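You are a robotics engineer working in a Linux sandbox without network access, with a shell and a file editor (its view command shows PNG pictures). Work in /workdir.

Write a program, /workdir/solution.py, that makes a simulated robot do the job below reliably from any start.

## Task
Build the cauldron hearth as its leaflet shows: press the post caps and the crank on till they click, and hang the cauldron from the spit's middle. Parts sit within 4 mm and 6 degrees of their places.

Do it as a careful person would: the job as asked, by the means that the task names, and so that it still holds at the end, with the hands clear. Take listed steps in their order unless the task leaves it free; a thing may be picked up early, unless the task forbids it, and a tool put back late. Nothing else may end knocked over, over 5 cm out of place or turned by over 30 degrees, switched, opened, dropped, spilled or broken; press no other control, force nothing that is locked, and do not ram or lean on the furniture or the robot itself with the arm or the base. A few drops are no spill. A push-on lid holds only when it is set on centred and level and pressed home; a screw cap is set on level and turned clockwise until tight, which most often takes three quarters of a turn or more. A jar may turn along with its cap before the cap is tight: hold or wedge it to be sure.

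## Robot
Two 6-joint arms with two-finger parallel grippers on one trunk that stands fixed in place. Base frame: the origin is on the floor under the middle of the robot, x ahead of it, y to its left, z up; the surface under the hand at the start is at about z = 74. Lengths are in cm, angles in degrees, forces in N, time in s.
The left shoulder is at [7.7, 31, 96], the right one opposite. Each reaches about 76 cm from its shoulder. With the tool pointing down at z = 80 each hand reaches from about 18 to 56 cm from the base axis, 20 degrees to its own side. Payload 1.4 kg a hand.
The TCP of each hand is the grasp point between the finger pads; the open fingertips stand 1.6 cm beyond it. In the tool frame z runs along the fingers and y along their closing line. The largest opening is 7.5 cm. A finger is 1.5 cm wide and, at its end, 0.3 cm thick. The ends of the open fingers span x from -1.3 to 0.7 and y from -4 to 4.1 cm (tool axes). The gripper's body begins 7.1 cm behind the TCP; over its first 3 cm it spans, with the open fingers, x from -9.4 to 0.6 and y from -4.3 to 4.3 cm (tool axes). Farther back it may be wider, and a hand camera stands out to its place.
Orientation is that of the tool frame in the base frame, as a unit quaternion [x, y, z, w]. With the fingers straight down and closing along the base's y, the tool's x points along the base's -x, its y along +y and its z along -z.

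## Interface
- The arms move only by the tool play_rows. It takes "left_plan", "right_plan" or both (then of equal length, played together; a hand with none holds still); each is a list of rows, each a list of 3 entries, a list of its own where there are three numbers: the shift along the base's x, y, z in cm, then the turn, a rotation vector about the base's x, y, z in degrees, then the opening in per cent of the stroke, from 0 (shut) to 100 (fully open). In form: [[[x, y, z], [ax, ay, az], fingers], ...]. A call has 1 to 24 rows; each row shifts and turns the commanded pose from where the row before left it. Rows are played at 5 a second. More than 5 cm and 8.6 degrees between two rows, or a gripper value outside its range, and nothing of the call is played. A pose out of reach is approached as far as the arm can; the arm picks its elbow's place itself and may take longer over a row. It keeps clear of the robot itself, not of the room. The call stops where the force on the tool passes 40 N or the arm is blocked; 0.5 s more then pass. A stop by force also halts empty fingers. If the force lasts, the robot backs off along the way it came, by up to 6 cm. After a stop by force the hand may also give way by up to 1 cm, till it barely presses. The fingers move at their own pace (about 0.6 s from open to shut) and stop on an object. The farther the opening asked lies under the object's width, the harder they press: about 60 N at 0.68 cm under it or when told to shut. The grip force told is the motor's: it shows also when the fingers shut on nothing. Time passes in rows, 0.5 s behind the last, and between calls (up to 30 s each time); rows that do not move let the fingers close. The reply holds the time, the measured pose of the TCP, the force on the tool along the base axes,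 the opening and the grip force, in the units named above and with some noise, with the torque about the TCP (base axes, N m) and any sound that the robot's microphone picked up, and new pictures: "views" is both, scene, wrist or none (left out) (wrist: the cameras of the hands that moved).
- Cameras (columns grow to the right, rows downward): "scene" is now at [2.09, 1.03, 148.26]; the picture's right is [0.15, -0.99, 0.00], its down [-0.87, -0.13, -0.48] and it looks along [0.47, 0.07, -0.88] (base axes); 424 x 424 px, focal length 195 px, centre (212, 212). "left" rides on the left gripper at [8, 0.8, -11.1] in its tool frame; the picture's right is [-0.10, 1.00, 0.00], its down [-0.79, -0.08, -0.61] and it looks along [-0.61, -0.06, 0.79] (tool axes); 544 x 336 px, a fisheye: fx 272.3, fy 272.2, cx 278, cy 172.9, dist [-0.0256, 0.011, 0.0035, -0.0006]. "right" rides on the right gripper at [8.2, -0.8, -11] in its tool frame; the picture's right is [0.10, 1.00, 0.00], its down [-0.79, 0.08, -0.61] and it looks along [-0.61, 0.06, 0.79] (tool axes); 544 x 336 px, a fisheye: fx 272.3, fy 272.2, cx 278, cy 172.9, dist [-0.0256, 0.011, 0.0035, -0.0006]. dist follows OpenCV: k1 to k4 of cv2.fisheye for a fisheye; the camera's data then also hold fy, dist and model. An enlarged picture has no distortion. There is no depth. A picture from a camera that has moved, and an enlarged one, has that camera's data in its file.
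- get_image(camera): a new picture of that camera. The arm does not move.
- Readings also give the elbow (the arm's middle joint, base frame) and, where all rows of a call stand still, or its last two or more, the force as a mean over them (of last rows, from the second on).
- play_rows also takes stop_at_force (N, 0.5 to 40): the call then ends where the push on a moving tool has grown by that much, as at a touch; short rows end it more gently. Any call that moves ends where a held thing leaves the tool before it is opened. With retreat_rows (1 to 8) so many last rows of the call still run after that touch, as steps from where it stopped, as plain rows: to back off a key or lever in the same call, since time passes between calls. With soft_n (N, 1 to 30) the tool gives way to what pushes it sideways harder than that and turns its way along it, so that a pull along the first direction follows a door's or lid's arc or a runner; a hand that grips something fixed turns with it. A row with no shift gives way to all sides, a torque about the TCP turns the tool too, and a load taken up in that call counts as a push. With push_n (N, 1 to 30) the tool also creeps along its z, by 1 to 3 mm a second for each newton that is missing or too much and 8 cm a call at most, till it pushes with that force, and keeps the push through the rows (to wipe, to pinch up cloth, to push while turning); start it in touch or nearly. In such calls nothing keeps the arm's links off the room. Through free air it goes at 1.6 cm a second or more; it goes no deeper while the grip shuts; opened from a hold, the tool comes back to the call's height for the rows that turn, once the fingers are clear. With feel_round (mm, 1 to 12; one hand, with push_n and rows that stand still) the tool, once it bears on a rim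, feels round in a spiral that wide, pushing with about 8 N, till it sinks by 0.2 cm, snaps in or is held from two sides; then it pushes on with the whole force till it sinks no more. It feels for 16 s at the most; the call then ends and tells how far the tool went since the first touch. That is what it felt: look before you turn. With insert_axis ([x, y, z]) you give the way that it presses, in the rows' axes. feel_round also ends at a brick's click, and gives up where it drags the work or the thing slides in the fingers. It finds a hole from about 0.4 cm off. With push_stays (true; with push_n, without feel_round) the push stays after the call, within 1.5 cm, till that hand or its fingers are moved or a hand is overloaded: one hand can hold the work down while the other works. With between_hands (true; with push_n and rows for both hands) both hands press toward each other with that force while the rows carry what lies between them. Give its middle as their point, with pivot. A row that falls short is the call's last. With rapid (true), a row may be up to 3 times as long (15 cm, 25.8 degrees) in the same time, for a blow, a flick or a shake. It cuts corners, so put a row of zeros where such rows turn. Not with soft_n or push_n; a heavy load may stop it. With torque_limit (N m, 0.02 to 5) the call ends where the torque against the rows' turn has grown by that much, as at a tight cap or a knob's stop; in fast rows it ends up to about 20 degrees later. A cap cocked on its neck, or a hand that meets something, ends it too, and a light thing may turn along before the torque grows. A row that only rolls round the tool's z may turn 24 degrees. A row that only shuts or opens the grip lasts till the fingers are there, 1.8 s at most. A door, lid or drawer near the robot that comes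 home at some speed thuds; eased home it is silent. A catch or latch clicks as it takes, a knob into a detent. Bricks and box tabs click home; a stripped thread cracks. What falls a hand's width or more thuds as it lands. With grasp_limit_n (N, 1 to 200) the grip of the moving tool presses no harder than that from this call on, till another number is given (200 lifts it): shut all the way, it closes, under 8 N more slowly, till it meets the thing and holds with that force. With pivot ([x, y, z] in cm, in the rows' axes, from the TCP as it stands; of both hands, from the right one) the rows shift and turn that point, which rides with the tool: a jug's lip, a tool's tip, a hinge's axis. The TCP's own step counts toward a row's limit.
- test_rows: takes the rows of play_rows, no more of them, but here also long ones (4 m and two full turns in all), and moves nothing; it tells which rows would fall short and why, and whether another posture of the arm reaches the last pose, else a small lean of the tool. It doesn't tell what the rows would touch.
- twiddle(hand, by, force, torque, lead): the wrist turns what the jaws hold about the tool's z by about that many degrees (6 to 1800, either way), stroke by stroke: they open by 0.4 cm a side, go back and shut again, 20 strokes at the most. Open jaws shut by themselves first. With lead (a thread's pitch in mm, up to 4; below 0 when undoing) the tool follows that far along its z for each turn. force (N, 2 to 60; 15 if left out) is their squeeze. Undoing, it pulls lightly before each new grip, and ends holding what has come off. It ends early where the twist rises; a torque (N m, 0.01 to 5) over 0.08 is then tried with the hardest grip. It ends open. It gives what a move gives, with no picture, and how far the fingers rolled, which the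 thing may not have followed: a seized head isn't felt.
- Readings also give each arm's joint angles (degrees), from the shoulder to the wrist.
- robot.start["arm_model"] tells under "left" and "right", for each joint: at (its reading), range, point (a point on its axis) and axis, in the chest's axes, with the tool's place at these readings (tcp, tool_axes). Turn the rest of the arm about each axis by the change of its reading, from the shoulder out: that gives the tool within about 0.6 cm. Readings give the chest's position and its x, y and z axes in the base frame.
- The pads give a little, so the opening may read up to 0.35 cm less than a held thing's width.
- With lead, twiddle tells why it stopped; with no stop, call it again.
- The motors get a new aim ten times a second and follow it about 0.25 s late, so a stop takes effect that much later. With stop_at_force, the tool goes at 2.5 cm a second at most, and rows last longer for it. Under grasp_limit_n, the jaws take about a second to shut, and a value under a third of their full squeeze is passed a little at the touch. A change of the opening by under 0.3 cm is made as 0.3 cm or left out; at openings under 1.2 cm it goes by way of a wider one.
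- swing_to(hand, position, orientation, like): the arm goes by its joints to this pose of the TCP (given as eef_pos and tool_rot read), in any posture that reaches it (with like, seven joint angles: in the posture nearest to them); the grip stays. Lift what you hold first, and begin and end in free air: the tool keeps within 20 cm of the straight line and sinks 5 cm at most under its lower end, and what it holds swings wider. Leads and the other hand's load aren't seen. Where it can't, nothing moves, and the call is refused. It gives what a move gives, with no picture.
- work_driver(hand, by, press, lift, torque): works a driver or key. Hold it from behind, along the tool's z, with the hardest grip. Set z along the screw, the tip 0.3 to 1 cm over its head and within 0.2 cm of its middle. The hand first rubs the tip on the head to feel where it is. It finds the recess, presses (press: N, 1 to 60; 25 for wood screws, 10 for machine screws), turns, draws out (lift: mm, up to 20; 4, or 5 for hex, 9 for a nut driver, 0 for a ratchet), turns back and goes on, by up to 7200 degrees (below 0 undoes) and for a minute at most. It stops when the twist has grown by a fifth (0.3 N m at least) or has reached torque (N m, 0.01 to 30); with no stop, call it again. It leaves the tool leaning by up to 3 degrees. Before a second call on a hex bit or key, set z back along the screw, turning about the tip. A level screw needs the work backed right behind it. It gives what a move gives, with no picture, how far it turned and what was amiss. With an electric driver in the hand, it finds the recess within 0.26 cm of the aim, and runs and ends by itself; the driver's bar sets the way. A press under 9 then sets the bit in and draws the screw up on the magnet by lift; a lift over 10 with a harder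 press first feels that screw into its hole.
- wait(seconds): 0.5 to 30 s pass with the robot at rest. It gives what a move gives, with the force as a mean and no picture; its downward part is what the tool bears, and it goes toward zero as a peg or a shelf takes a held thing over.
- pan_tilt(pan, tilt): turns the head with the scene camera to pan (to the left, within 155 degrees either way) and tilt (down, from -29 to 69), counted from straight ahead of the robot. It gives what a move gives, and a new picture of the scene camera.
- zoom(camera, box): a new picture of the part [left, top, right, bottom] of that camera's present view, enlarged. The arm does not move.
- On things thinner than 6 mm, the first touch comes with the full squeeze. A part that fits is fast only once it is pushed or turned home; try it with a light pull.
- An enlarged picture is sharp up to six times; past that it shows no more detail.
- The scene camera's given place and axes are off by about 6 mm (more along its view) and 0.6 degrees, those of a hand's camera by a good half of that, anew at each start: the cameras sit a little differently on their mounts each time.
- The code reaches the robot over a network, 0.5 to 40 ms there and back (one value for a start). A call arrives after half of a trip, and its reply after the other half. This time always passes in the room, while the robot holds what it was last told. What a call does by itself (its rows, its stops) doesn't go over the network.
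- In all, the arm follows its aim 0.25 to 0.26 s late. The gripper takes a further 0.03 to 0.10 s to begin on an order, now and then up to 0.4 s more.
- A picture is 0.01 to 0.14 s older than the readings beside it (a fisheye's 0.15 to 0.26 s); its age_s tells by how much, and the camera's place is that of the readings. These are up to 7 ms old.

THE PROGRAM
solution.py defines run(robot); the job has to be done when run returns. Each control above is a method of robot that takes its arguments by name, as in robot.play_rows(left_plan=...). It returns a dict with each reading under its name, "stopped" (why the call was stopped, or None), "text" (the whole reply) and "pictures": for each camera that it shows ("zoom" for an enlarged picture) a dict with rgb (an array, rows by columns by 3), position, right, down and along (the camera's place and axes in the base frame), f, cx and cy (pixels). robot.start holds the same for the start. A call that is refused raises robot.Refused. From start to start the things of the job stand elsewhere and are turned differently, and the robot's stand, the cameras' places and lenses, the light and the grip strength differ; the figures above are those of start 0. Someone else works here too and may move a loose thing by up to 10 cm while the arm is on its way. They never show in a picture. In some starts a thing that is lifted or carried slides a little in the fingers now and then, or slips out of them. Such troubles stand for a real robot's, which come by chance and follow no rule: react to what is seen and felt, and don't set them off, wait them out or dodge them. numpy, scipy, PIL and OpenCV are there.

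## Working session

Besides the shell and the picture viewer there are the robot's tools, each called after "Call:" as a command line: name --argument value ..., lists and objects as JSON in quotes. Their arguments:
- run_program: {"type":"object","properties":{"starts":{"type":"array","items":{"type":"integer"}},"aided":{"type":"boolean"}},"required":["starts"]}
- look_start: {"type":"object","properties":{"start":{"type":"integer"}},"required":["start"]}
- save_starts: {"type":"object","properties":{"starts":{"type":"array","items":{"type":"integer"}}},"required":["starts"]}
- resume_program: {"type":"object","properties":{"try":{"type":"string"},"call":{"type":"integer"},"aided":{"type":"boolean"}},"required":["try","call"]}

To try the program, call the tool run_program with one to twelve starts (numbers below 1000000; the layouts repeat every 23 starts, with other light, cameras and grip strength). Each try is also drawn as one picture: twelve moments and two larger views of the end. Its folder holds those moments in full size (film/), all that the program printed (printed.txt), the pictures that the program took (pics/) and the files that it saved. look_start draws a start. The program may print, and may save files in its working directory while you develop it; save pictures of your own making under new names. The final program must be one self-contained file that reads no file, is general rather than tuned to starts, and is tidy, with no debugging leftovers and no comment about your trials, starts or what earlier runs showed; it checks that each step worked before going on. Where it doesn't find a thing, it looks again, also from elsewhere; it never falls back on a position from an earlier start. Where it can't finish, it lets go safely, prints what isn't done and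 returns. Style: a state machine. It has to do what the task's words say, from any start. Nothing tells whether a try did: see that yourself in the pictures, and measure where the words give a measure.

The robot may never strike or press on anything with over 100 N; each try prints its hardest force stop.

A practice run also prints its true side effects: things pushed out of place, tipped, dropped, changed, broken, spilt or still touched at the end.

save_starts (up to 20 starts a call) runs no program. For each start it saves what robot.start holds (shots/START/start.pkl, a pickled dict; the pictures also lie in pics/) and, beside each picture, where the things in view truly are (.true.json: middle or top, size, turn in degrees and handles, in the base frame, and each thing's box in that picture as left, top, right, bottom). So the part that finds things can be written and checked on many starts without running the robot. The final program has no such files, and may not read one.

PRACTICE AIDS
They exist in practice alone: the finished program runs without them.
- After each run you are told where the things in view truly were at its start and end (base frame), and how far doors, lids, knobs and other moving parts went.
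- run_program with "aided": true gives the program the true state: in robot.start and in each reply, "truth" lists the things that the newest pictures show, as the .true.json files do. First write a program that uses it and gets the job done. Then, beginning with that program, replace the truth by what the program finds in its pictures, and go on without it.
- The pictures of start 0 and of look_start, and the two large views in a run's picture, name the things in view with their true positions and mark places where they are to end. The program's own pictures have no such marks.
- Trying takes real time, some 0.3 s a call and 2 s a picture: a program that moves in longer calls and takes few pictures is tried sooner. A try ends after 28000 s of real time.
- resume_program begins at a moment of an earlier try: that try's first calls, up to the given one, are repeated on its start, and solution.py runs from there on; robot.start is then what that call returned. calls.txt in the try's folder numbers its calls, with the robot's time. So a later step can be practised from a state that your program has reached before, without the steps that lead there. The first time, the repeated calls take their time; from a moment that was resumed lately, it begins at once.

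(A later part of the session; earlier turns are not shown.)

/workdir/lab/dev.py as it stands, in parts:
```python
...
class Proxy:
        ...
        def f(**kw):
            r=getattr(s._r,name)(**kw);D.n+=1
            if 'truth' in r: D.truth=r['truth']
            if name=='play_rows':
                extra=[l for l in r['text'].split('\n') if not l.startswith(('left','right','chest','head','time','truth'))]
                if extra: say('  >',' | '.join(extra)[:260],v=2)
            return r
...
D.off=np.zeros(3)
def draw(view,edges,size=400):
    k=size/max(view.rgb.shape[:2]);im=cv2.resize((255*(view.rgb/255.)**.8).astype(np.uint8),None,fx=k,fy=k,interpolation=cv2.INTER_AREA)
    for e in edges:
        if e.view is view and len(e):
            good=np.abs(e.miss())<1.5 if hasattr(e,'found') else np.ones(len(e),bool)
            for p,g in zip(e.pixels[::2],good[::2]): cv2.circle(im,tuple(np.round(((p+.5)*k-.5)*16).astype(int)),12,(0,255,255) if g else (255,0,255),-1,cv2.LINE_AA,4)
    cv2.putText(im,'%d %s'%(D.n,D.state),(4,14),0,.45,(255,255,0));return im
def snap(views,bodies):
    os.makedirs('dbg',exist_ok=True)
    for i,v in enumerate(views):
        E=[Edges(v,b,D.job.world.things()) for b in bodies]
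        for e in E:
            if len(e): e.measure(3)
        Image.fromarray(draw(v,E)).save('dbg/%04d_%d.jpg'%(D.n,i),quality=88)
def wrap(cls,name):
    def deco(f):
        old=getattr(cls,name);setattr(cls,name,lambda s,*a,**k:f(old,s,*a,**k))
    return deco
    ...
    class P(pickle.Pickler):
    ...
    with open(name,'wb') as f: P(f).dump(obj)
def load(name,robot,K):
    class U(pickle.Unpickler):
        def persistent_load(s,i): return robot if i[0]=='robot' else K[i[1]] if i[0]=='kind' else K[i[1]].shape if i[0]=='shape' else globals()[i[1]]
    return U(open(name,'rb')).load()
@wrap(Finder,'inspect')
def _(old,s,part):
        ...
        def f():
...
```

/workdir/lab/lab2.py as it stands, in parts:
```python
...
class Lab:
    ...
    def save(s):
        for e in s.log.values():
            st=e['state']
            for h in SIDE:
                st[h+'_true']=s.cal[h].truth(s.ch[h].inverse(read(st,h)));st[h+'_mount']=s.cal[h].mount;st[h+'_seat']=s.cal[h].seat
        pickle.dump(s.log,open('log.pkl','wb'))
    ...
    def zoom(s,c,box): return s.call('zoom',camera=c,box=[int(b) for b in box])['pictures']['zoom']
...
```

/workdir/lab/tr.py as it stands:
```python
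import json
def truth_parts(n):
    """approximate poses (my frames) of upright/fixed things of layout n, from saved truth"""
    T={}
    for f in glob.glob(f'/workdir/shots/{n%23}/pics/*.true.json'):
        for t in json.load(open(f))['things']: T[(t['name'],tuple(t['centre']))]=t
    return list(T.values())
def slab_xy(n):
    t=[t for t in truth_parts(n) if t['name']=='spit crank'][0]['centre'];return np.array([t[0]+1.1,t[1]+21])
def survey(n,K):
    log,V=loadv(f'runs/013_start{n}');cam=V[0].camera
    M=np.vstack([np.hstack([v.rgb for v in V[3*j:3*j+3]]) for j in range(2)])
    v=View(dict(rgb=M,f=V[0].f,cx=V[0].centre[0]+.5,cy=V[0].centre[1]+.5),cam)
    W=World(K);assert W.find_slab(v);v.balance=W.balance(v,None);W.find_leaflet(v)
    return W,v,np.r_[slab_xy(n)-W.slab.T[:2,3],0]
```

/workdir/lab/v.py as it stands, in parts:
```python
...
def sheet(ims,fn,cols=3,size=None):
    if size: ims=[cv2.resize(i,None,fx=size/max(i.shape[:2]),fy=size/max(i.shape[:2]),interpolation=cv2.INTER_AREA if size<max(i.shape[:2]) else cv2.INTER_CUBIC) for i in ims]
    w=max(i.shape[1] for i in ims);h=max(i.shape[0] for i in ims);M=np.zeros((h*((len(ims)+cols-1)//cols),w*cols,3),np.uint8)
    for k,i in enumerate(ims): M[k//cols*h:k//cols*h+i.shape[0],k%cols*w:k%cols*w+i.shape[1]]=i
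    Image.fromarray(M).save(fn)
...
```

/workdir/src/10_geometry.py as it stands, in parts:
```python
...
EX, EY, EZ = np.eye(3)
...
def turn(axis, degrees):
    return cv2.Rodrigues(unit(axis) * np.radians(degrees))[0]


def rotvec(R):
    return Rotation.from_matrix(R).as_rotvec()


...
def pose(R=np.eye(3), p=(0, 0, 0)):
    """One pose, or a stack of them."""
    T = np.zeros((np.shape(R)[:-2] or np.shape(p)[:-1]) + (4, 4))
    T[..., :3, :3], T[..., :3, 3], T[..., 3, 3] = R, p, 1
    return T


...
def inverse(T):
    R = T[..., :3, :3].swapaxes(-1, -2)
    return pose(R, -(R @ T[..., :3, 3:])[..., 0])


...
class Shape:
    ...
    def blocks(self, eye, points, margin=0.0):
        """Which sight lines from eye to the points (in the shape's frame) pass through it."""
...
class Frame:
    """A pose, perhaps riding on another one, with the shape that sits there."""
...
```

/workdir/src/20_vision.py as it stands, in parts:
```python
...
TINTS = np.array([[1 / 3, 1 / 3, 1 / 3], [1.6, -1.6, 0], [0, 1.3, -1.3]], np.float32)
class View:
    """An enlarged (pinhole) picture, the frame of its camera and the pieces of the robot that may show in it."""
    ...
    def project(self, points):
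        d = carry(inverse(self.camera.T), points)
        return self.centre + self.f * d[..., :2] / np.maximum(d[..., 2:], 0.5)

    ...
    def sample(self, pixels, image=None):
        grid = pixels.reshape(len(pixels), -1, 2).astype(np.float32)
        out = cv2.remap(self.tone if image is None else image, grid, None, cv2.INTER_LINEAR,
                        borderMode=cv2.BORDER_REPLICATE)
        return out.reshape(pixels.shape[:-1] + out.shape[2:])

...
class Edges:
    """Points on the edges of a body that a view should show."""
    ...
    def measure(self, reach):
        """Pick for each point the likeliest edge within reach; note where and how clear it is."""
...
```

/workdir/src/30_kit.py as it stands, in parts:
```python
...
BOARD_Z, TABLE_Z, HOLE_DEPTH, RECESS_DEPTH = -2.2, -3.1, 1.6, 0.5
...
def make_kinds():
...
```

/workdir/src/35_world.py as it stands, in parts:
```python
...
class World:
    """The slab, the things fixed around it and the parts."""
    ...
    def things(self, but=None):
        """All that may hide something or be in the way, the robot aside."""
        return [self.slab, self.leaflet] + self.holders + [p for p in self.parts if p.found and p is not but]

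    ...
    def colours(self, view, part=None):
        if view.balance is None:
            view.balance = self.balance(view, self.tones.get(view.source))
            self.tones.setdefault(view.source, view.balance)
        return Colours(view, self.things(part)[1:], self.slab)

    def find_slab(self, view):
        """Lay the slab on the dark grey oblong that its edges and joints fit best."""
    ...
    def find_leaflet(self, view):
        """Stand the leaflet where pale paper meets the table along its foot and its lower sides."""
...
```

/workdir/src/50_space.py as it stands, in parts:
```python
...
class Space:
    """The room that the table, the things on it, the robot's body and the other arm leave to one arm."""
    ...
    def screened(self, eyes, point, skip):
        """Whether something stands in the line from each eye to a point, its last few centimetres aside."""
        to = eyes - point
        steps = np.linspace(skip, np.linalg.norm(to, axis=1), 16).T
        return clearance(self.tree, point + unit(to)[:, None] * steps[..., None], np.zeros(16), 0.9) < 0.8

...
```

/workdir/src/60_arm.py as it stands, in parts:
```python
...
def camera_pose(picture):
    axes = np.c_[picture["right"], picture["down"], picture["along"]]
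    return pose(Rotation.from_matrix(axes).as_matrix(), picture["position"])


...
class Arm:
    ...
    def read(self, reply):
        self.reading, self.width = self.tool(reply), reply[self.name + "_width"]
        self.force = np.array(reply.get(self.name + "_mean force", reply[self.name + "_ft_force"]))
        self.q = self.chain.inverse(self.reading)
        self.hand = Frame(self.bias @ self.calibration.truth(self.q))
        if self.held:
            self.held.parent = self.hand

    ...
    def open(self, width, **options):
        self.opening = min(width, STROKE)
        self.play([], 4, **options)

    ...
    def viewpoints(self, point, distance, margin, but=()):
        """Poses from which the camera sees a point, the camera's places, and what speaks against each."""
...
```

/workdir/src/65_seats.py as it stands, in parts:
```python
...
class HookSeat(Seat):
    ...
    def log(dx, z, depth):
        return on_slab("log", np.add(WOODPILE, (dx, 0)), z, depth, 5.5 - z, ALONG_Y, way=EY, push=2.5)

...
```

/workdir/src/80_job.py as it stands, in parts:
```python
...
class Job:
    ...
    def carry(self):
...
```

View /workdir/start0/pics/000_scene.png

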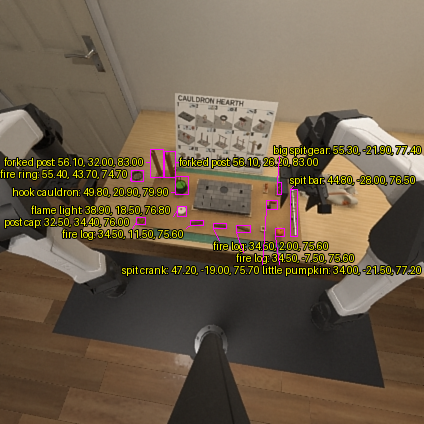

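```bash
cd /workdir && grep inspect runs/016_start3/full.txt | cut -c1-120; ls runs/016_start3/dbg | tr '\n' ' '; cat > /tmp/s.py <<'E'
import sys
exec(open('/workdir/lab/v.py').read())
r=sys.argv[1];fs=[]
for n in sys.argv[3:]: fs+=sorted(glob.glob(f'{r}/dbg/{int(n):04d}_*.jpg'))
sheet([np.array(Image.open(f)) for f in fs],'/tmp/o.png',int(sys.argv[2]))
E
cp /tmp/s.py lab/s.py; python3 lab/s.py runs/016_start3 4 74 223 235 346
```

```text
54 inspect toadstool True [0.56 0.9 ] [ 38.5 -15.1  77.4] est-true [-0.14 -0.34 -0.  ] tilt 0.6/0
58 inspect pumpkin True [0.74 0.6 ] [ 29.6 -10.6  77.2] est-true [-0.3  -0.11 -0.03] tilt 0.5/0
63 inspect cauldron False [0.58 0.15] [66.9 -3.1 76.2] est-true [ 37.68 -31.71  -3.68] tilt 110.1/0
74 inspect cauldron False [0.09 0.59] [29.2 28.8 79.9] est-true [-0.04  0.14 -0.04] tilt 1.2/0
80 inspect cauldron False [0.63 0.17] [67.2 -4.  76. ] est-true [ 38.01 -32.58  -3.93] tilt 107.2/0
108 inspect cauldron False [-0.66  0.07] [54.9 68.4 75.9] est-true [25.63 39.75 -4.02] tilt 108.0/0
117 inspect cauldron False [-0.68  0.11] [41.2 -1.6 78.6] est-true [ 11.99 -30.18  -1.33] tilt 112.1/0
121 inspect cauldron False [-0.66  0.19] [44.9 -2.2 78.6] est-true [ 15.7  -30.78  -1.3 ] tilt 103.6/0
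130 inspect cauldron False [0.48 0.15] [68.  -6.2 76.1] est-true [ 38.73 -34.78  -3.8 ] tilt 108.8/0
138 inspect cauldron False [0.37 0.06] [44.5 68.3 78.8] est-true [15.23 39.68 -1.07] tilt 159.6/0
160 inspect cauldron False [-0.63  0.09] [ 46.3 -33.6  76. ] est-true [ 17.1  -62.2   -3.87] tilt 106.9/0
167 inspect cauldron False [-0.63  0.11] [34.2 18.6 81.8] est-true [  4.95 -10.03   1.95] tilt 10.3/0
187 inspect cauldron False [0.41 0.21] [66.8 -6.6 76.2] est-true [ 37.54 -35.17  -3.69] tilt 109.8/0
196 inspect cauldron False [-0.88  0.06] [22.6 66.7 76.3] est-true [-6.61 38.05 -3.61] tilt 111.1/0
214 inspect cauldron False [-0.3   0.15] [62. 32. 79.] est-true [32.78  3.41 -0.91] tilt 1.3/0
218 inspect flame True [0.54 0.8 ] [54.  20.5 76.7] est-true [ 0.04  0.15 -0.1 ] tilt 0.3/0
223 inspect cap False [0.26 0.66] [55.  38.7 76.4] est-true [0.75 1.74 0.36] tilt 90.5/0
235 inspect cap False [0.08 0.85] [54.4 37.9 76.1] est-true [0.17 0.86 0.11] tilt 3.7/0
240 inspect cap False [-0.24  0.22] [ 47.1 -41.4  75. ] est-true [ -7.17 -78.37  -1.  ] tilt 131.9/0
268 inspect cap False [0.13 0.67] [54.1 49.2 75. ] est-true [-0.07  0.32 -0.15] tilt 0.6/0
318 inspect cap False [-0.99  0.15] [54.3 33.5 76.1] est-true [ 0.08 -3.55  0.13] tilt 7.3/0
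346 inspect ring False [0.84 0.33] [29.2 44.6 75.5] est-true [-0.1   0.26 -0.07] tilt 1.1/0
357 inspect ring False [0.89 0.31] [29.1 44.7 75.6] est-true [-0.23  0.34  0.02] tilt 1.3/0
362 inspect ring False [-0.5   0.06] [34.2 12.4 79.4] est-true [  4.83 -31.94   3.75] tilt 114.4/0
366 inspect ring False [-0.34  0.17] [28.3 27.2 77.3] est-true [ -1.04 -17.08   1.68] tilt 59.3/0
379 inspect ring False [0.26 0.15] [29.9 27.1 75.7] est-true [  0.59 -17.21   0.11] tilt 176.3/0
387 inspect ring False [-0.27  0.12] [39.  16.9 77.8] est-true [  9.71 -27.39   2.19] tilt 1.6/0
404 inspect ring False [0.75 0.13] [ 50.7 -26.   74.8] est-true [ 21.36 -70.27  -0.78] tilt 178.2/0
411 inspect ring False [0.93 0.12] [65.8 -6.9 74.6] est-true [ 36.45 -51.21  -0.99] tilt 178.0/0
415 inspect ring False [0.76 0.1 ] [ 52.5 -30.6  74.8] est-true [ 23.16 -74.93  -0.83] tilt 175.8/0
424 inspect ring False [-0.61  0.09] [54.3 18.8 76.7] est-true [ 24.96 -25.46   1.12] tilt 32.4/0
434 inspect ring False [-0.6   0.03] [49.1 68.3 74.7] est-true [19.73 23.96 -0.86] tilt 2.8/0
447 inspect ring False [0.92 0.12] [65.9 -6.8 74.6] est-true [ 36.54 -51.13  -0.97] tilt 179.1/0
451 inspect ring False [0.73 0.1 ] [ 50.5 -26.8  74.6] est-true [ 21.17 -71.09  -0.98] tilt 1.9/0
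455 inspect ring False [0.81 0.07] [ 52.3 -30.4  74.7] est-true [ 22.94 -74.67  -0.94] tilt 179.0/0
462 inspect ring False [-0.95  0.02] [27.5 31.1 75.6] est-true [ -1.85 -13.2    0.04] tilt 1.0/0
467 inspect ring False [-0.83  0.05] [43.2 -3.2 77.4] est-true [ 13.87 -47.47   1.84] tilt 17.3/0
473 inspect ring False [0.72 0.14] [ 50.4 -26.6  74.7] est-true [ 21.1  -70.9   -0.85] tilt 177.9/0
480 inspect ring False [-0.62  0.13] [39.8 -3.  78. ] est-true [ 10.46 -47.3    2.42] tilt 140.2/0
485 inspect ring False [0.17 0.15] [34.   8.2 79.4] est-true [  4.65 -36.15   3.8 ] tilt 68.4/0
491 inspect ring False [-0.37  0.1 ] [35.9 18.5 77.9] est-true [  6.53 -25.76   2.29] tilt 13.9/0
501 inspect ring False [-0.54  0.09] [32.9 19.9 78.6] est-true [  3.61 -24.36   3.  ] tilt 146.3/0
515 inspect ring False [0.93 0.12] [67.  -6.6 74.9] est-true [ 37.66 -50.9   -0.7 ] tilt 179.9/0
519 inspect ring False [0.72 0.1 ] [ 48.6 -38.6  74.9] est-true [ 19.26 -82.91  -0.71] tilt 174.6/0
523 inspect ring False [0.69 0.04] [ 55.  -42.4  74.8] est-true [ 25.65 -86.71  -0.78] tilt 179.4/0
532 inspect ring False [-0.5   0.07] [23.5 69.6 74.7] est-true [-5.82 25.29 -0.92] tilt 3.5/0
539 inspect ring False [0.73 0.06] [ 50.9 -29.7  75.7] est-true [ 21.58 -74.05   0.06] tilt 148.2/0
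545 inspect ring False [0.57 0.09] [ 48.7 -39.   74.7] est-true [ 19.35 -83.3   -0.95] tilt 177.8/0
554 inspect ring False [0.36 0.03] [38.2 69.9 76.3] est-true [ 8.87 25.59  0.71] tilt 132.9/0
560 inspect ring False [0.42 0.03] [43.7 70.4 77. ] est-true [14.39 26.06  1.41] tilt 93.3/0
567 inspect cap True [0.74 0.89] [54.1 49.2 75. ] est-true [-0.06  0.32 -0.12] tilt 0.2/0
567 - inspect 521s
0054_0.jpg 0054_1.jpg 0058_0.jpg 0058_1.jpg 0063_0.jpg 0063_1.jpg 0074_0.jpg 0074_1.jpg 0080_0.jpg 0080_1.jpg 0108_0.jpg 0108_1.jpg 0117_0.jpg 0117_1.jpg 0121_0.jpg 0121_1.jpg 0130_0.jpg 0130_1.jpg 0138_0.jpg 0138_1.jpg 0160_0.jpg 0160_1.jpg 0167_0.jpg 0167_1.jpg 0187_0.jpg 0187_1.jpg 0196_0.jpg 0196_1.jpg 0214_0.jpg 0214_1.jpg 0218_0.jpg 0218_1.jpg 0223_0.jpg 0223_1.jpg 0235_0.jpg 0235_1.jpg 0240_0.jpg 0240_1.jpg 0268_0.jpg 0268_1.jpg 0318_0.jpg 0318_1.jpg 0346_0.jpg 0346_1.jpg 0357_0.jpg 0357_1.jpg 0362_0.jpg 0362_1.jpg 0366_0.jpg 0366_1.jpg 0379_0.jpg 0379_1.jpg 0387_0.jpg 0387_1.jpg 0404_0.jpg 0404_1.jpg 0411_0.jpg 0411_1.jpg 0415_0.jpg 0415_1.jpg 0424_0.jpg 0424_1.jpg 0434_0.jpg 0434_1.jpg 0447_0.jpg 0447_1.jpg 0451_0.jpg 0451_1.jpg 0455_0.jpg 0455_1.jpg 0462_0.jpg 0462_1.jpg 0467_0.jpg 0467_1.jpg 0473_0.jpg 0473_1.jpg 0480_0.jpg 0480_1.jpg 0485_0.jpg 0485_1.jpg 0491_0.jpg 0491_1.jpg 0501_0.jpg 0501_1.jpg 0515_0.jpg 0515_1.jpg 0519_0.jpg 0519_1.jpg 0523_0.jpg 0523_1.jpg 0532_0.jpg 0532_1.jpg 0539_0.jpg 0539_1.jpg 0545_0.jpg 0545_1.jpg 0554_0.jpg 0554_1.jpg 0560_0.jpg 0560_1.jpg 0567_0.jpg 0567_1.jpg 
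```

View /tmp/o.png

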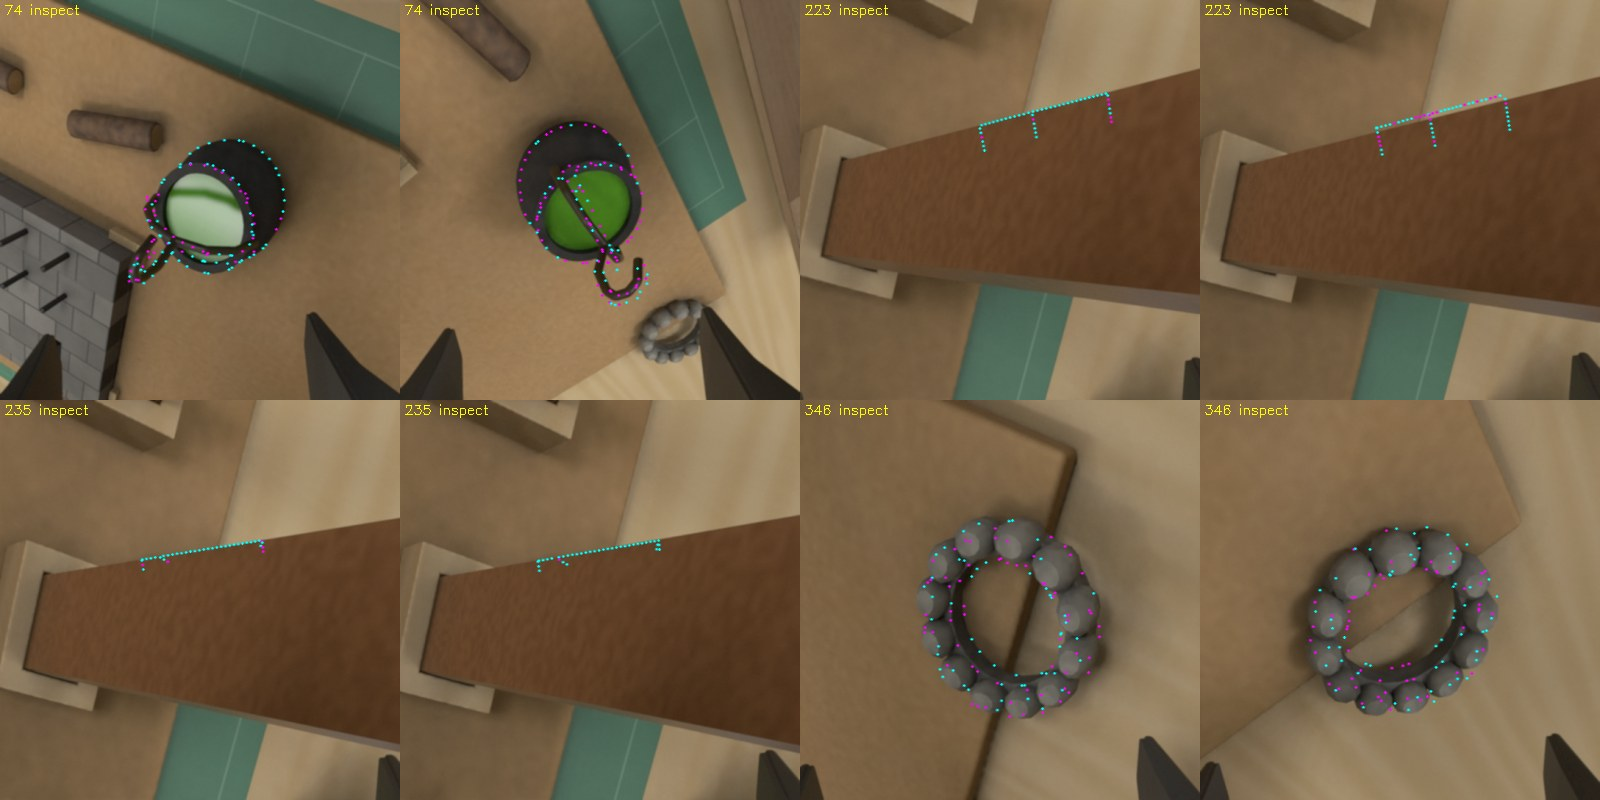

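```bash
cd /workdir && ls runs/016_start3/ck runs/016_start3/loc | tr '\n' ' '; cat > lab/d.py <<'E'
exec(open('/workdir/lab/v.py').read())
import os;os.chdir('/tmp')
_src=open('/workdir/lab/dev.py').read()
exec(_src[:_src.index('def wrap(')].replace('def draw(','def ddraw(').replace('(draw(v,E))','(ddraw(v,E))'))
exec(_src[_src.index('def load(name'):_src.index("@wrap(Finder,'inspect')")])
K=make_kinds()
def retone(V):
    for v in V: v.tone=np.log(cv2.GaussianBlur(v.rgb.astype(np.float32),(0,0),0.8)+14)@TINTS.T
    return V
def over(views,bodies,world,size=400):
    out=[]
    for v in views:
        E=[Edges(v,b,world.things()) for b in bodies]
        for e in E:
            if len(e): e.measure(3)
        out.append(ddraw(v,E,size))
    return out
E
cat > /tmp/a.py <<'E'
exec(open('/workdir/lab/d.py').read())
job,name,n,off=load('/workdir/runs/016_start3/ck/0050_inspect.pkl',None,K)
w=job.world;print(w.slab.T[:3,3],w.leaflet.local[:3,3],np.degrees(rotvec(w.leaflet.local[:3,:3])))
for p in w.parts: print(p.kind.name,p.found,p.middle)
arm=job.arms[0];pt=np.array([54.3,37,76.1])
cap=[p for p in w.parts if p.kind.name=='cap']
T,eyes,cost=arm.viewpoints(pt,19,2.0,cap)
i=np.argsort(cost)[:8];print(np.isfinite(cost).sum(),len(cost));print(np.c_[cost[i],eyes[i]])
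print(Space(arm,cap,alone=True).screened(eyes[i],pt,1.5))
E
python3 /tmp/a.py
```

```text
runs/016_start3/ck: 0050_inspect.pkl  runs/016_start3/loc: 0054.pkl 0058.pkl 0063.pkl 0074.pkl 0080.pkl 0108.pkl 0117.pkl 0121.pkl 0130.pkl 0138.pkl 0160.pkl 0167.pkl 0187.pkl 0196.pkl 0214.pkl 0218.pkl 0223.pkl 0235.pkl 0240.pkl 0268.pkl 0318.pkl 0346.pkl 0357.pkl 0362.pkl 0366.pkl 0379.pkl 0387.pkl 0404.pkl 0411.pkl 0415.pkl 0424.pkl 0434.pkl 0447.pkl 0451.pkl 0455.pkl 0462.pkl 0467.pkl 0473.pkl 0480.pkl 0485.pkl 0491.pkl 0501.pkl 0515.pkl 0519.pkl 0523.pkl 0532.pkl 0539.pkl 0545.pkl 0554.pkl 0560.pkl 0567.pkl [42.84 11.41 77.1 ] [18.5  4.  -3.1] [-0.52 14.99  3.98]
post True [50.72 41.39 83.  ]
post True [50.7  35.59 83.  ]
spit True [ 39.26 -18.58  76.5 ]
crank True [41.69 -9.6  75.7 ]
big gear True [ 49.77 -12.51  77.4 ]
little gear True [49.79 -7.01 76.65]
log True [29.06 20.95 75.6 ]
log True [29.04 11.45 75.6 ]
log True [29.01  1.95 75.6 ]
cauldron True [66.82 -4.19 76.33]
pumpkin True [ 30.08 -10.53  76.89]
toadstool True [ 38.64 -14.83  77.4 ]
cap True [54.19 48.84 75.12]
cap True [54.26 36.99 76.05]
flame True [53.98 20.3  76.8 ]
ring True [29.4  44.36 75.57]
1 450
[[ 9.96 45.51 34.3  92.73]
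 [  inf 60.36 20.22 82.63]
 [  inf 64.11 22.71 83.89]
 [  inf 67.42 25.99 84.33]
 [  inf 70.07 29.82 83.89]
 [  inf 71.88 33.95 82.63]
 [  inf 61.25 19.47 78.41]
 [  inf 65.22 21.78 79.31]]
[ True False  True  True False False False  True]
```

```bash
cd /workdir && python3 lab/s.py runs/016_start3 4 63 404 415 268
```

```text
(no output)
```

```bash
cd /workdir && python3 -c "
from PIL import Image
im=Image.open('runs/016_start3/film.png');print(im.size);im.resize((im.size[0]*2//3,im.size[1]*2//3)).save('/tmp/f.png')"
```

```text
(1280, 1000)
```

View /tmp/o.png

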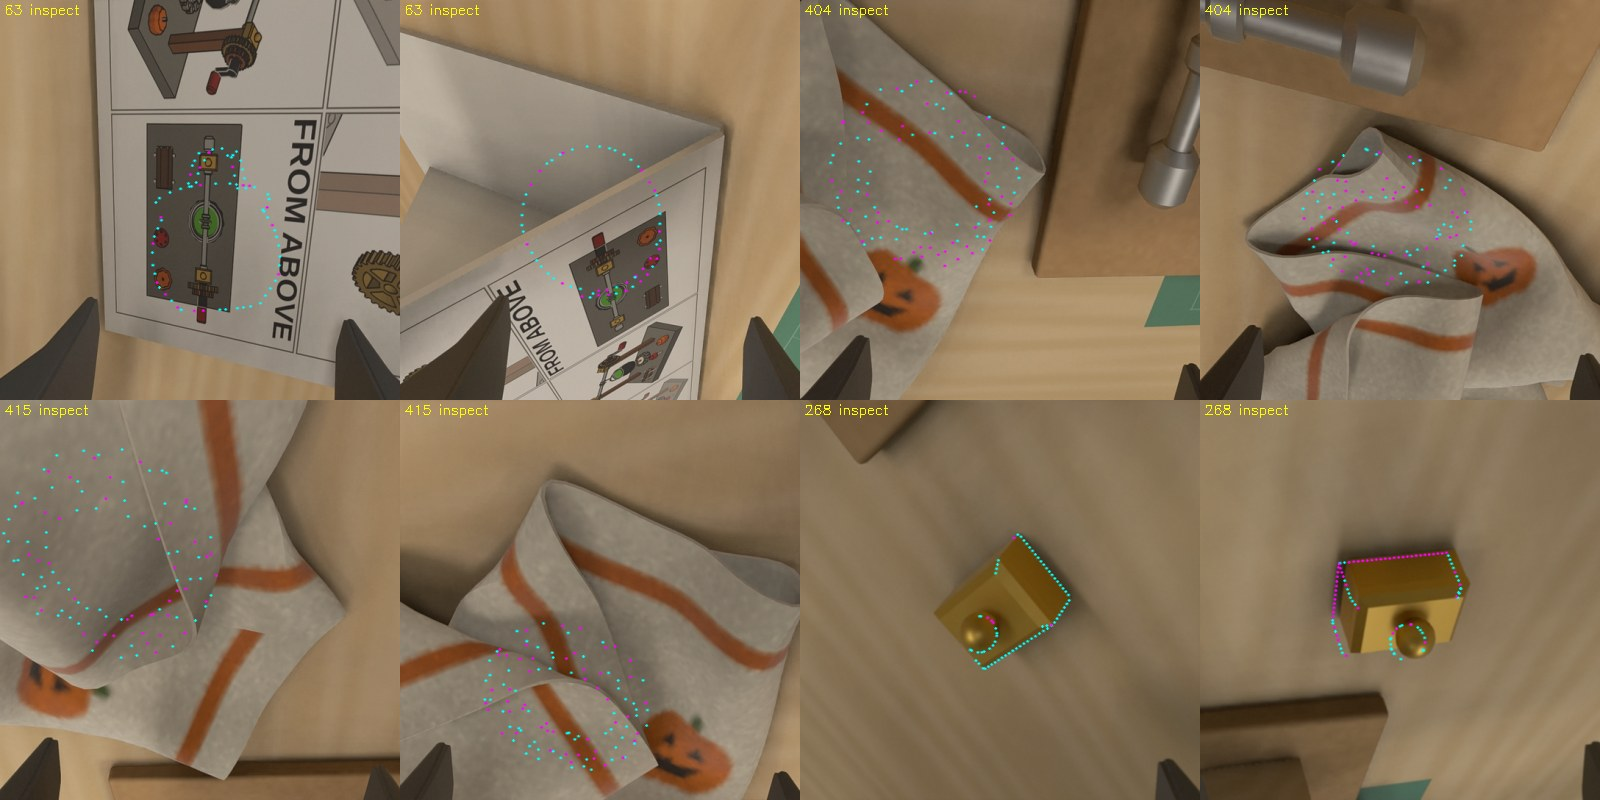

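View /workdir/runs/016_start3/film.png

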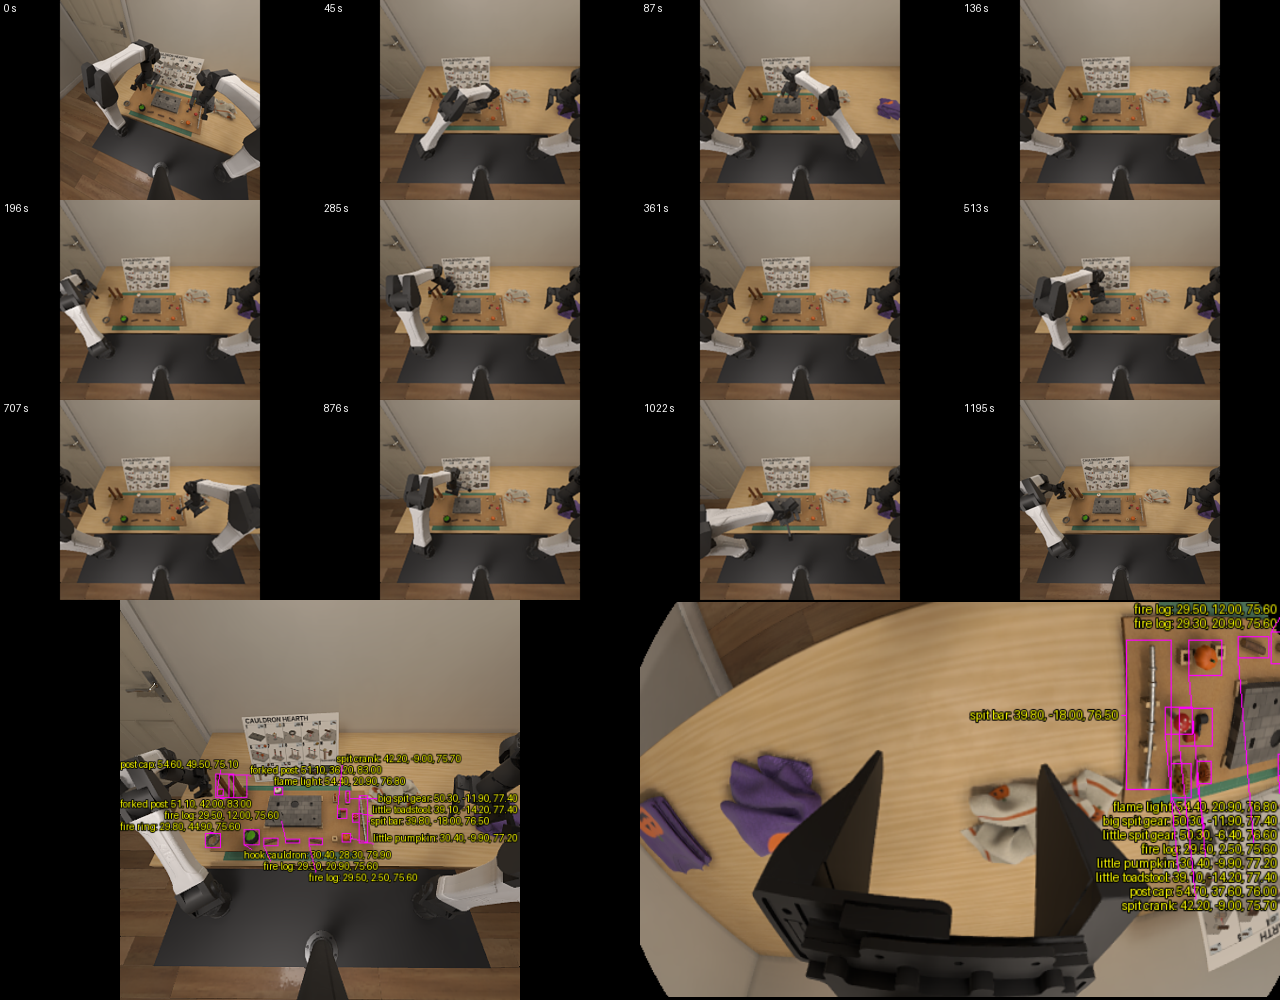

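```bash
cd /workdir && ls runs | tr '\n' ' '; ls runs/013_start23 runs/013_start23/pics; cat lab/o16.py | head -40
```

```text
002_start0 003_start0 004_start0 005_start30 005_start7 006_start7 007_start7 008_start7 009_start7 010_start7 011_start7 012_start7 013_start23 013_start24 013_start25 013_start26 013_start27 013_start28 013_start29 013_start30 013_start31 013_start32 013_start33 013_start34 014_start7 015_start7 016_start3 runs/013_start23:
calls.txt
film
film.png
log.pkl
pics
printed.txt
solution.py

runs/013_start23/pics:
000_left.json
000_left.png
000_right.json
000_right.png
000_scene.json
000_scene.png
003_scene.json
003_scene.png
004_zoom.json
004_zoom.png
005_zoom.json
005_zoom.png
006_zoom.json
006_zoom.png
007_zoom.json
007_zoom.png
008_zoom.json
008_zoom.png
009_zoom.json
009_zoom.pngcat: lab/o16.py: No such file or directory
```

```bash
cd /workdir && cat runs/013_start23/pics/004_zoom.json | head -c 600; echo; python3 - <<'E'
import pickle
l=pickle.load(open('/workdir/runs/013_start23/log.pkl','rb'))
print(l.keys());print(l[0].keys()); 
for k in l: print(k,l[k].get('call'), 'truth' in l[k])
t=[l[k]['truth'] for k in l if 'truth' in l[k]]
print([ (x['name']) for x in t[-1]] if t else None)
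E
ls shots | tr '\n' ' '; python3 -c "
import json;d=json.load(open('/workdir/shots/0/pics/000_scene.true.json'));print(d if isinstance(d,dict) else d[:2])" | head -c 900
```

```text
{"position": [2.94, 0.01, 149.07], "right": [0.001, -1.0, 0.0], "down": [-0.8198, -0.0008, -0.5726], "along": [0.5726, 0.0006, -0.8198], "f": 664.5, "cx": 688.0, "cy": 488.0, "age_s": 0.037}
dict_keys([1, 2, 3, 4, 5, 6, 7, 8, 9])
0 1 10 11 2 3 4 5 6 7 8 9 {'time_s': 0.0, 'things': [{'name': 'flame light', 'centre': [38.9, 18.5, 76.8], 'size': [3.5, 3.5, 3.8], 'yaw': 100.0, 'tilt': 0, 'foot_top_z': [74.9, 78.7], 'box': [177, 206, 186, 216]}, {'name': 'fire ring', 'centre': [55.4, 43.7, 74.7], 'size': [5.9, 5.9, 1.4], 'yaw': 94.0, 'tilt': 0, 'foot_top_z': [74.0, 75.3], 'box': [131, 170, 143, 181]}, {'name': 'forked post', 'centre': [56.1, 32.0, 83.0], 'size': [1.2, 2.0, 16.2], 'yaw': -90.0, 'tilt': 0, 'foot_top_z': [74.9, 91.1], 'box': [150, 149, 163, 177]}, {'name': 'forked post', 'centre': [56.1, 26.2, 83.0], 'size': [1.2, 2.0, 16.2], 'yaw': 0.0, 'tilt': 0, 'foot_top_z': [74.9, 91.1], 'box': [164, 151, 175, 177]}, {'name': 'spit bar', 'centre': [44.8, -28.0, 76.5], 'size': [1.6, 1.6, 22.2], 'yaw': -90.0, 'tilt': 90, 'foot_top_z': [75.7, 77.3], 'box': [290, 189, 297, 236]}, {'name': 'big spit gear', 'centre': [55.3, -21.9, 77.4], 'size': [Traceback (most recent call last):
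  File "<stdin>", line 3, in <module>
KeyError: 0
```

```bash
cd /workdir && cat >> lab/d.py <<'E'
import json
def mosaic(run,first=0):
    F=sorted(glob.glob(run+'/pics/*zoom.png'),key=lambda f:int(f.split('/')[-1].split('_')[0]))[first:first+6]
    c=json.load(open(F[0][:-3]+'json'));I=[np.array(Image.open(f).convert('RGB')) for f in F]
    c['rgb']=np.vstack([np.hstack(I[:3]),np.hstack(I[3:])]);return View('scene',c,Frame(camera_pose(c)))
def truth0(layout): return json.load(open(f'/workdir/shots/{layout}/pics/000_scene.true.json'))['things']
E
cat > /tmp/a.py <<'E'
exec(open('/workdir/lab/d.py').read())
ims=[]
for s in (23,24,25,26,29,30,31,33,34):
    v=mosaic(f'/workdir/runs/013_start{s}');w=World(K);print(s,w.find_slab(v),end=' ');w.colours(v);w.find_leaflet(v);print(w.slab.T[:2,3],w.leaflet.local[:2,3],np.degrees(rotvec(w.leaflet.local[:3,:3]))[2].round())
    im=v.rgb.copy();P=v.project(carry(w.leaflet.T,[(0,-17,0),(0,17,0),(0,17,25),(0,-17,25)]));cv2.polylines(im,[P.astype(np.int32)],True,(255,0,255),2);ims.append(im)
sheet(ims,'/tmp/o.png',3,520)
E
python3 /tmp/a.py
```

```text
23 True [46.88  1.86] [16.5  7.5] 0.0
24 True [48. -4.] [19. 15.] -6.0
25 True [47.85  6.59] [19.5  1.5] -4.0
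26 True [44.03 12.05] [18.5  4. ] 4.0
29 True [43.22  2.13] [14.5  4. ] 0.0
30 True [44.49  2.45] [20. 13.] -4.0
31 True [43.46 -2.41] [21.   2.5] -2.0
33 True [43.33 -2.82] [21.   3.5] 0.0
34 True [49.09 -2.95] [20.  1.] 8.0
```

View /tmp/o.png

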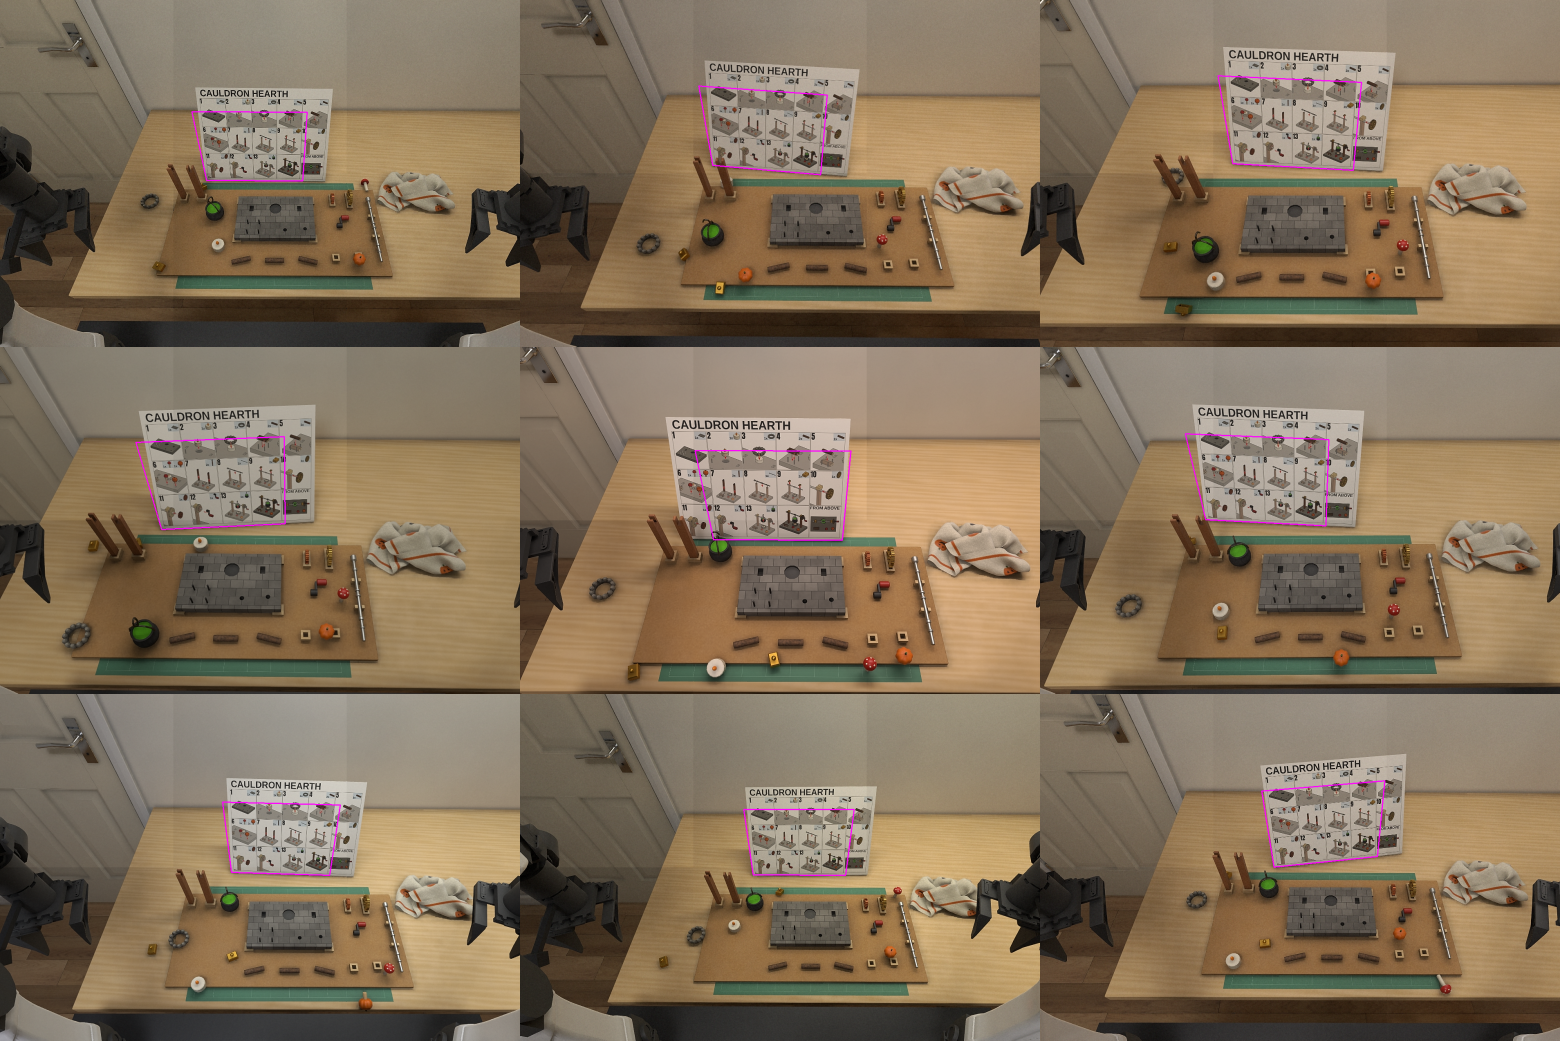

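```bash
cd /workdir && cat > /tmp/a.py <<'E'
exec(open('/workdir/lab/d.py').read())
from scipy.optimize import least_squares
k=1272/520
for s,o,C in ((25,(1040,0),[(1235,165),(1382,170),(1395,53),(1224,47)]),(29,(520,347),[(686,541),(842,541),(851,419),(666,417)]),(26,(0,347),[(161,530),(314,522),(315,405),(139,411)])):
    v=mosaic(f'/workdir/runs/013_start{s}');w=World(K);w.find_slab(v);P=(np.array(C)-o)*1272/520
    def f(x): return (v.project(carry(w.slab.T@pose(turn(EZ,x[2])@turn(EY,x[3]),(x[0],x[1],TABLE_Z)),[(0,x[4]/2,0),(0,-x[4]/2,0),(0,-x[4]/2,x[5]),(0,x[4]/2,x[5])]))-P).ravel()
    r=least_squares(f,[18,0,0,15,40,30]);print(s,r.x,np.abs(r.fun).max())
for n in (74,):
    w,part,V,spot,t,off=load(f'/workdir/runs/016_start3/loc/{n:04d}.pkl',None,K);retone(V)
    for v in V:
        sk=part.kind.skin;P=carry(part.T,sk.points);ok=~part.shape.blocks(carry(inverse(part.T),v.camera.T[:3,3]),sk.points)
        for c in sk.palette:
            tn=v.sample(v.project(P[ok&(sk.colours==c)]))-v.balance;print(n,c,len(tn),np.percentile(tn,[15,50,85],axis=0).T.ravel())
for L in range(12):
    v=mosaic(f'/workdir/runs/013_start{L+23}');w=World(K);w.find_slab(v);w.colours(v)
    t=[t for t in truth0(L) if 'cauldron' in t['name']]
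    if t and t[0]['tilt']<5:
        p=np.array(t[0]['centre'])+(-2.6,0,-3.2);u=v.project(p+np.array([(0,y,z) for y in(-1,0,1) for z in(-.3,.3)]));print(L,np.median(v.sample(u),0)-v.balance)
E
python3 /tmp/a.py
```

```text
25 [19.38 -2.78 -2.94 27.5  41.25 30.39] 1.21802468445145
29 [14.14  7.56 -0.36 27.11 41.2  30.73] 1.4938163358864358
26 [18.75  0.02  4.14 30.82 42.26 30.4 ] 0.5940659452309092
74 black 97 [-1.29 -0.91  0.33 -0.61 -0.34 -0.14 -0.42 -0.26 -0.07]
74 brew 21 [-0.28  0.39  0.49 -0.75 -0.67 -0.62 -0.19 -0.11  0.06]
74 black 93 [-1.15 -0.92 -0.63 -1.23 -0.32 -0.2  -0.42 -0.35  1.07]
74 brew 21 [-1.32 -0.71 -0.62 -1.29 -1.23 -0.43 -0.28  1.07  1.21]
0 [-0.97 -0.34 -0.44]
1 [-1.07 -0.22 -0.32]
2 [-1.26 -0.3  -0.4 ]
3 [-0.79 -0.02 -0.02]
4 [-0.74 -0.04 -0.07]
5 [-1.03 -0.32 -0.43]
6 [-1.17 -0.26 -0.39]
7 [-0.52 -0.05 -0.08]
8 [-0.84 -0.13 -0.22]
9 [-1.18 -0.14 -0.22]
10 [-1.27 -0.2  -0.27]
11 [-0.49 -0.07 -0.1 ]
```

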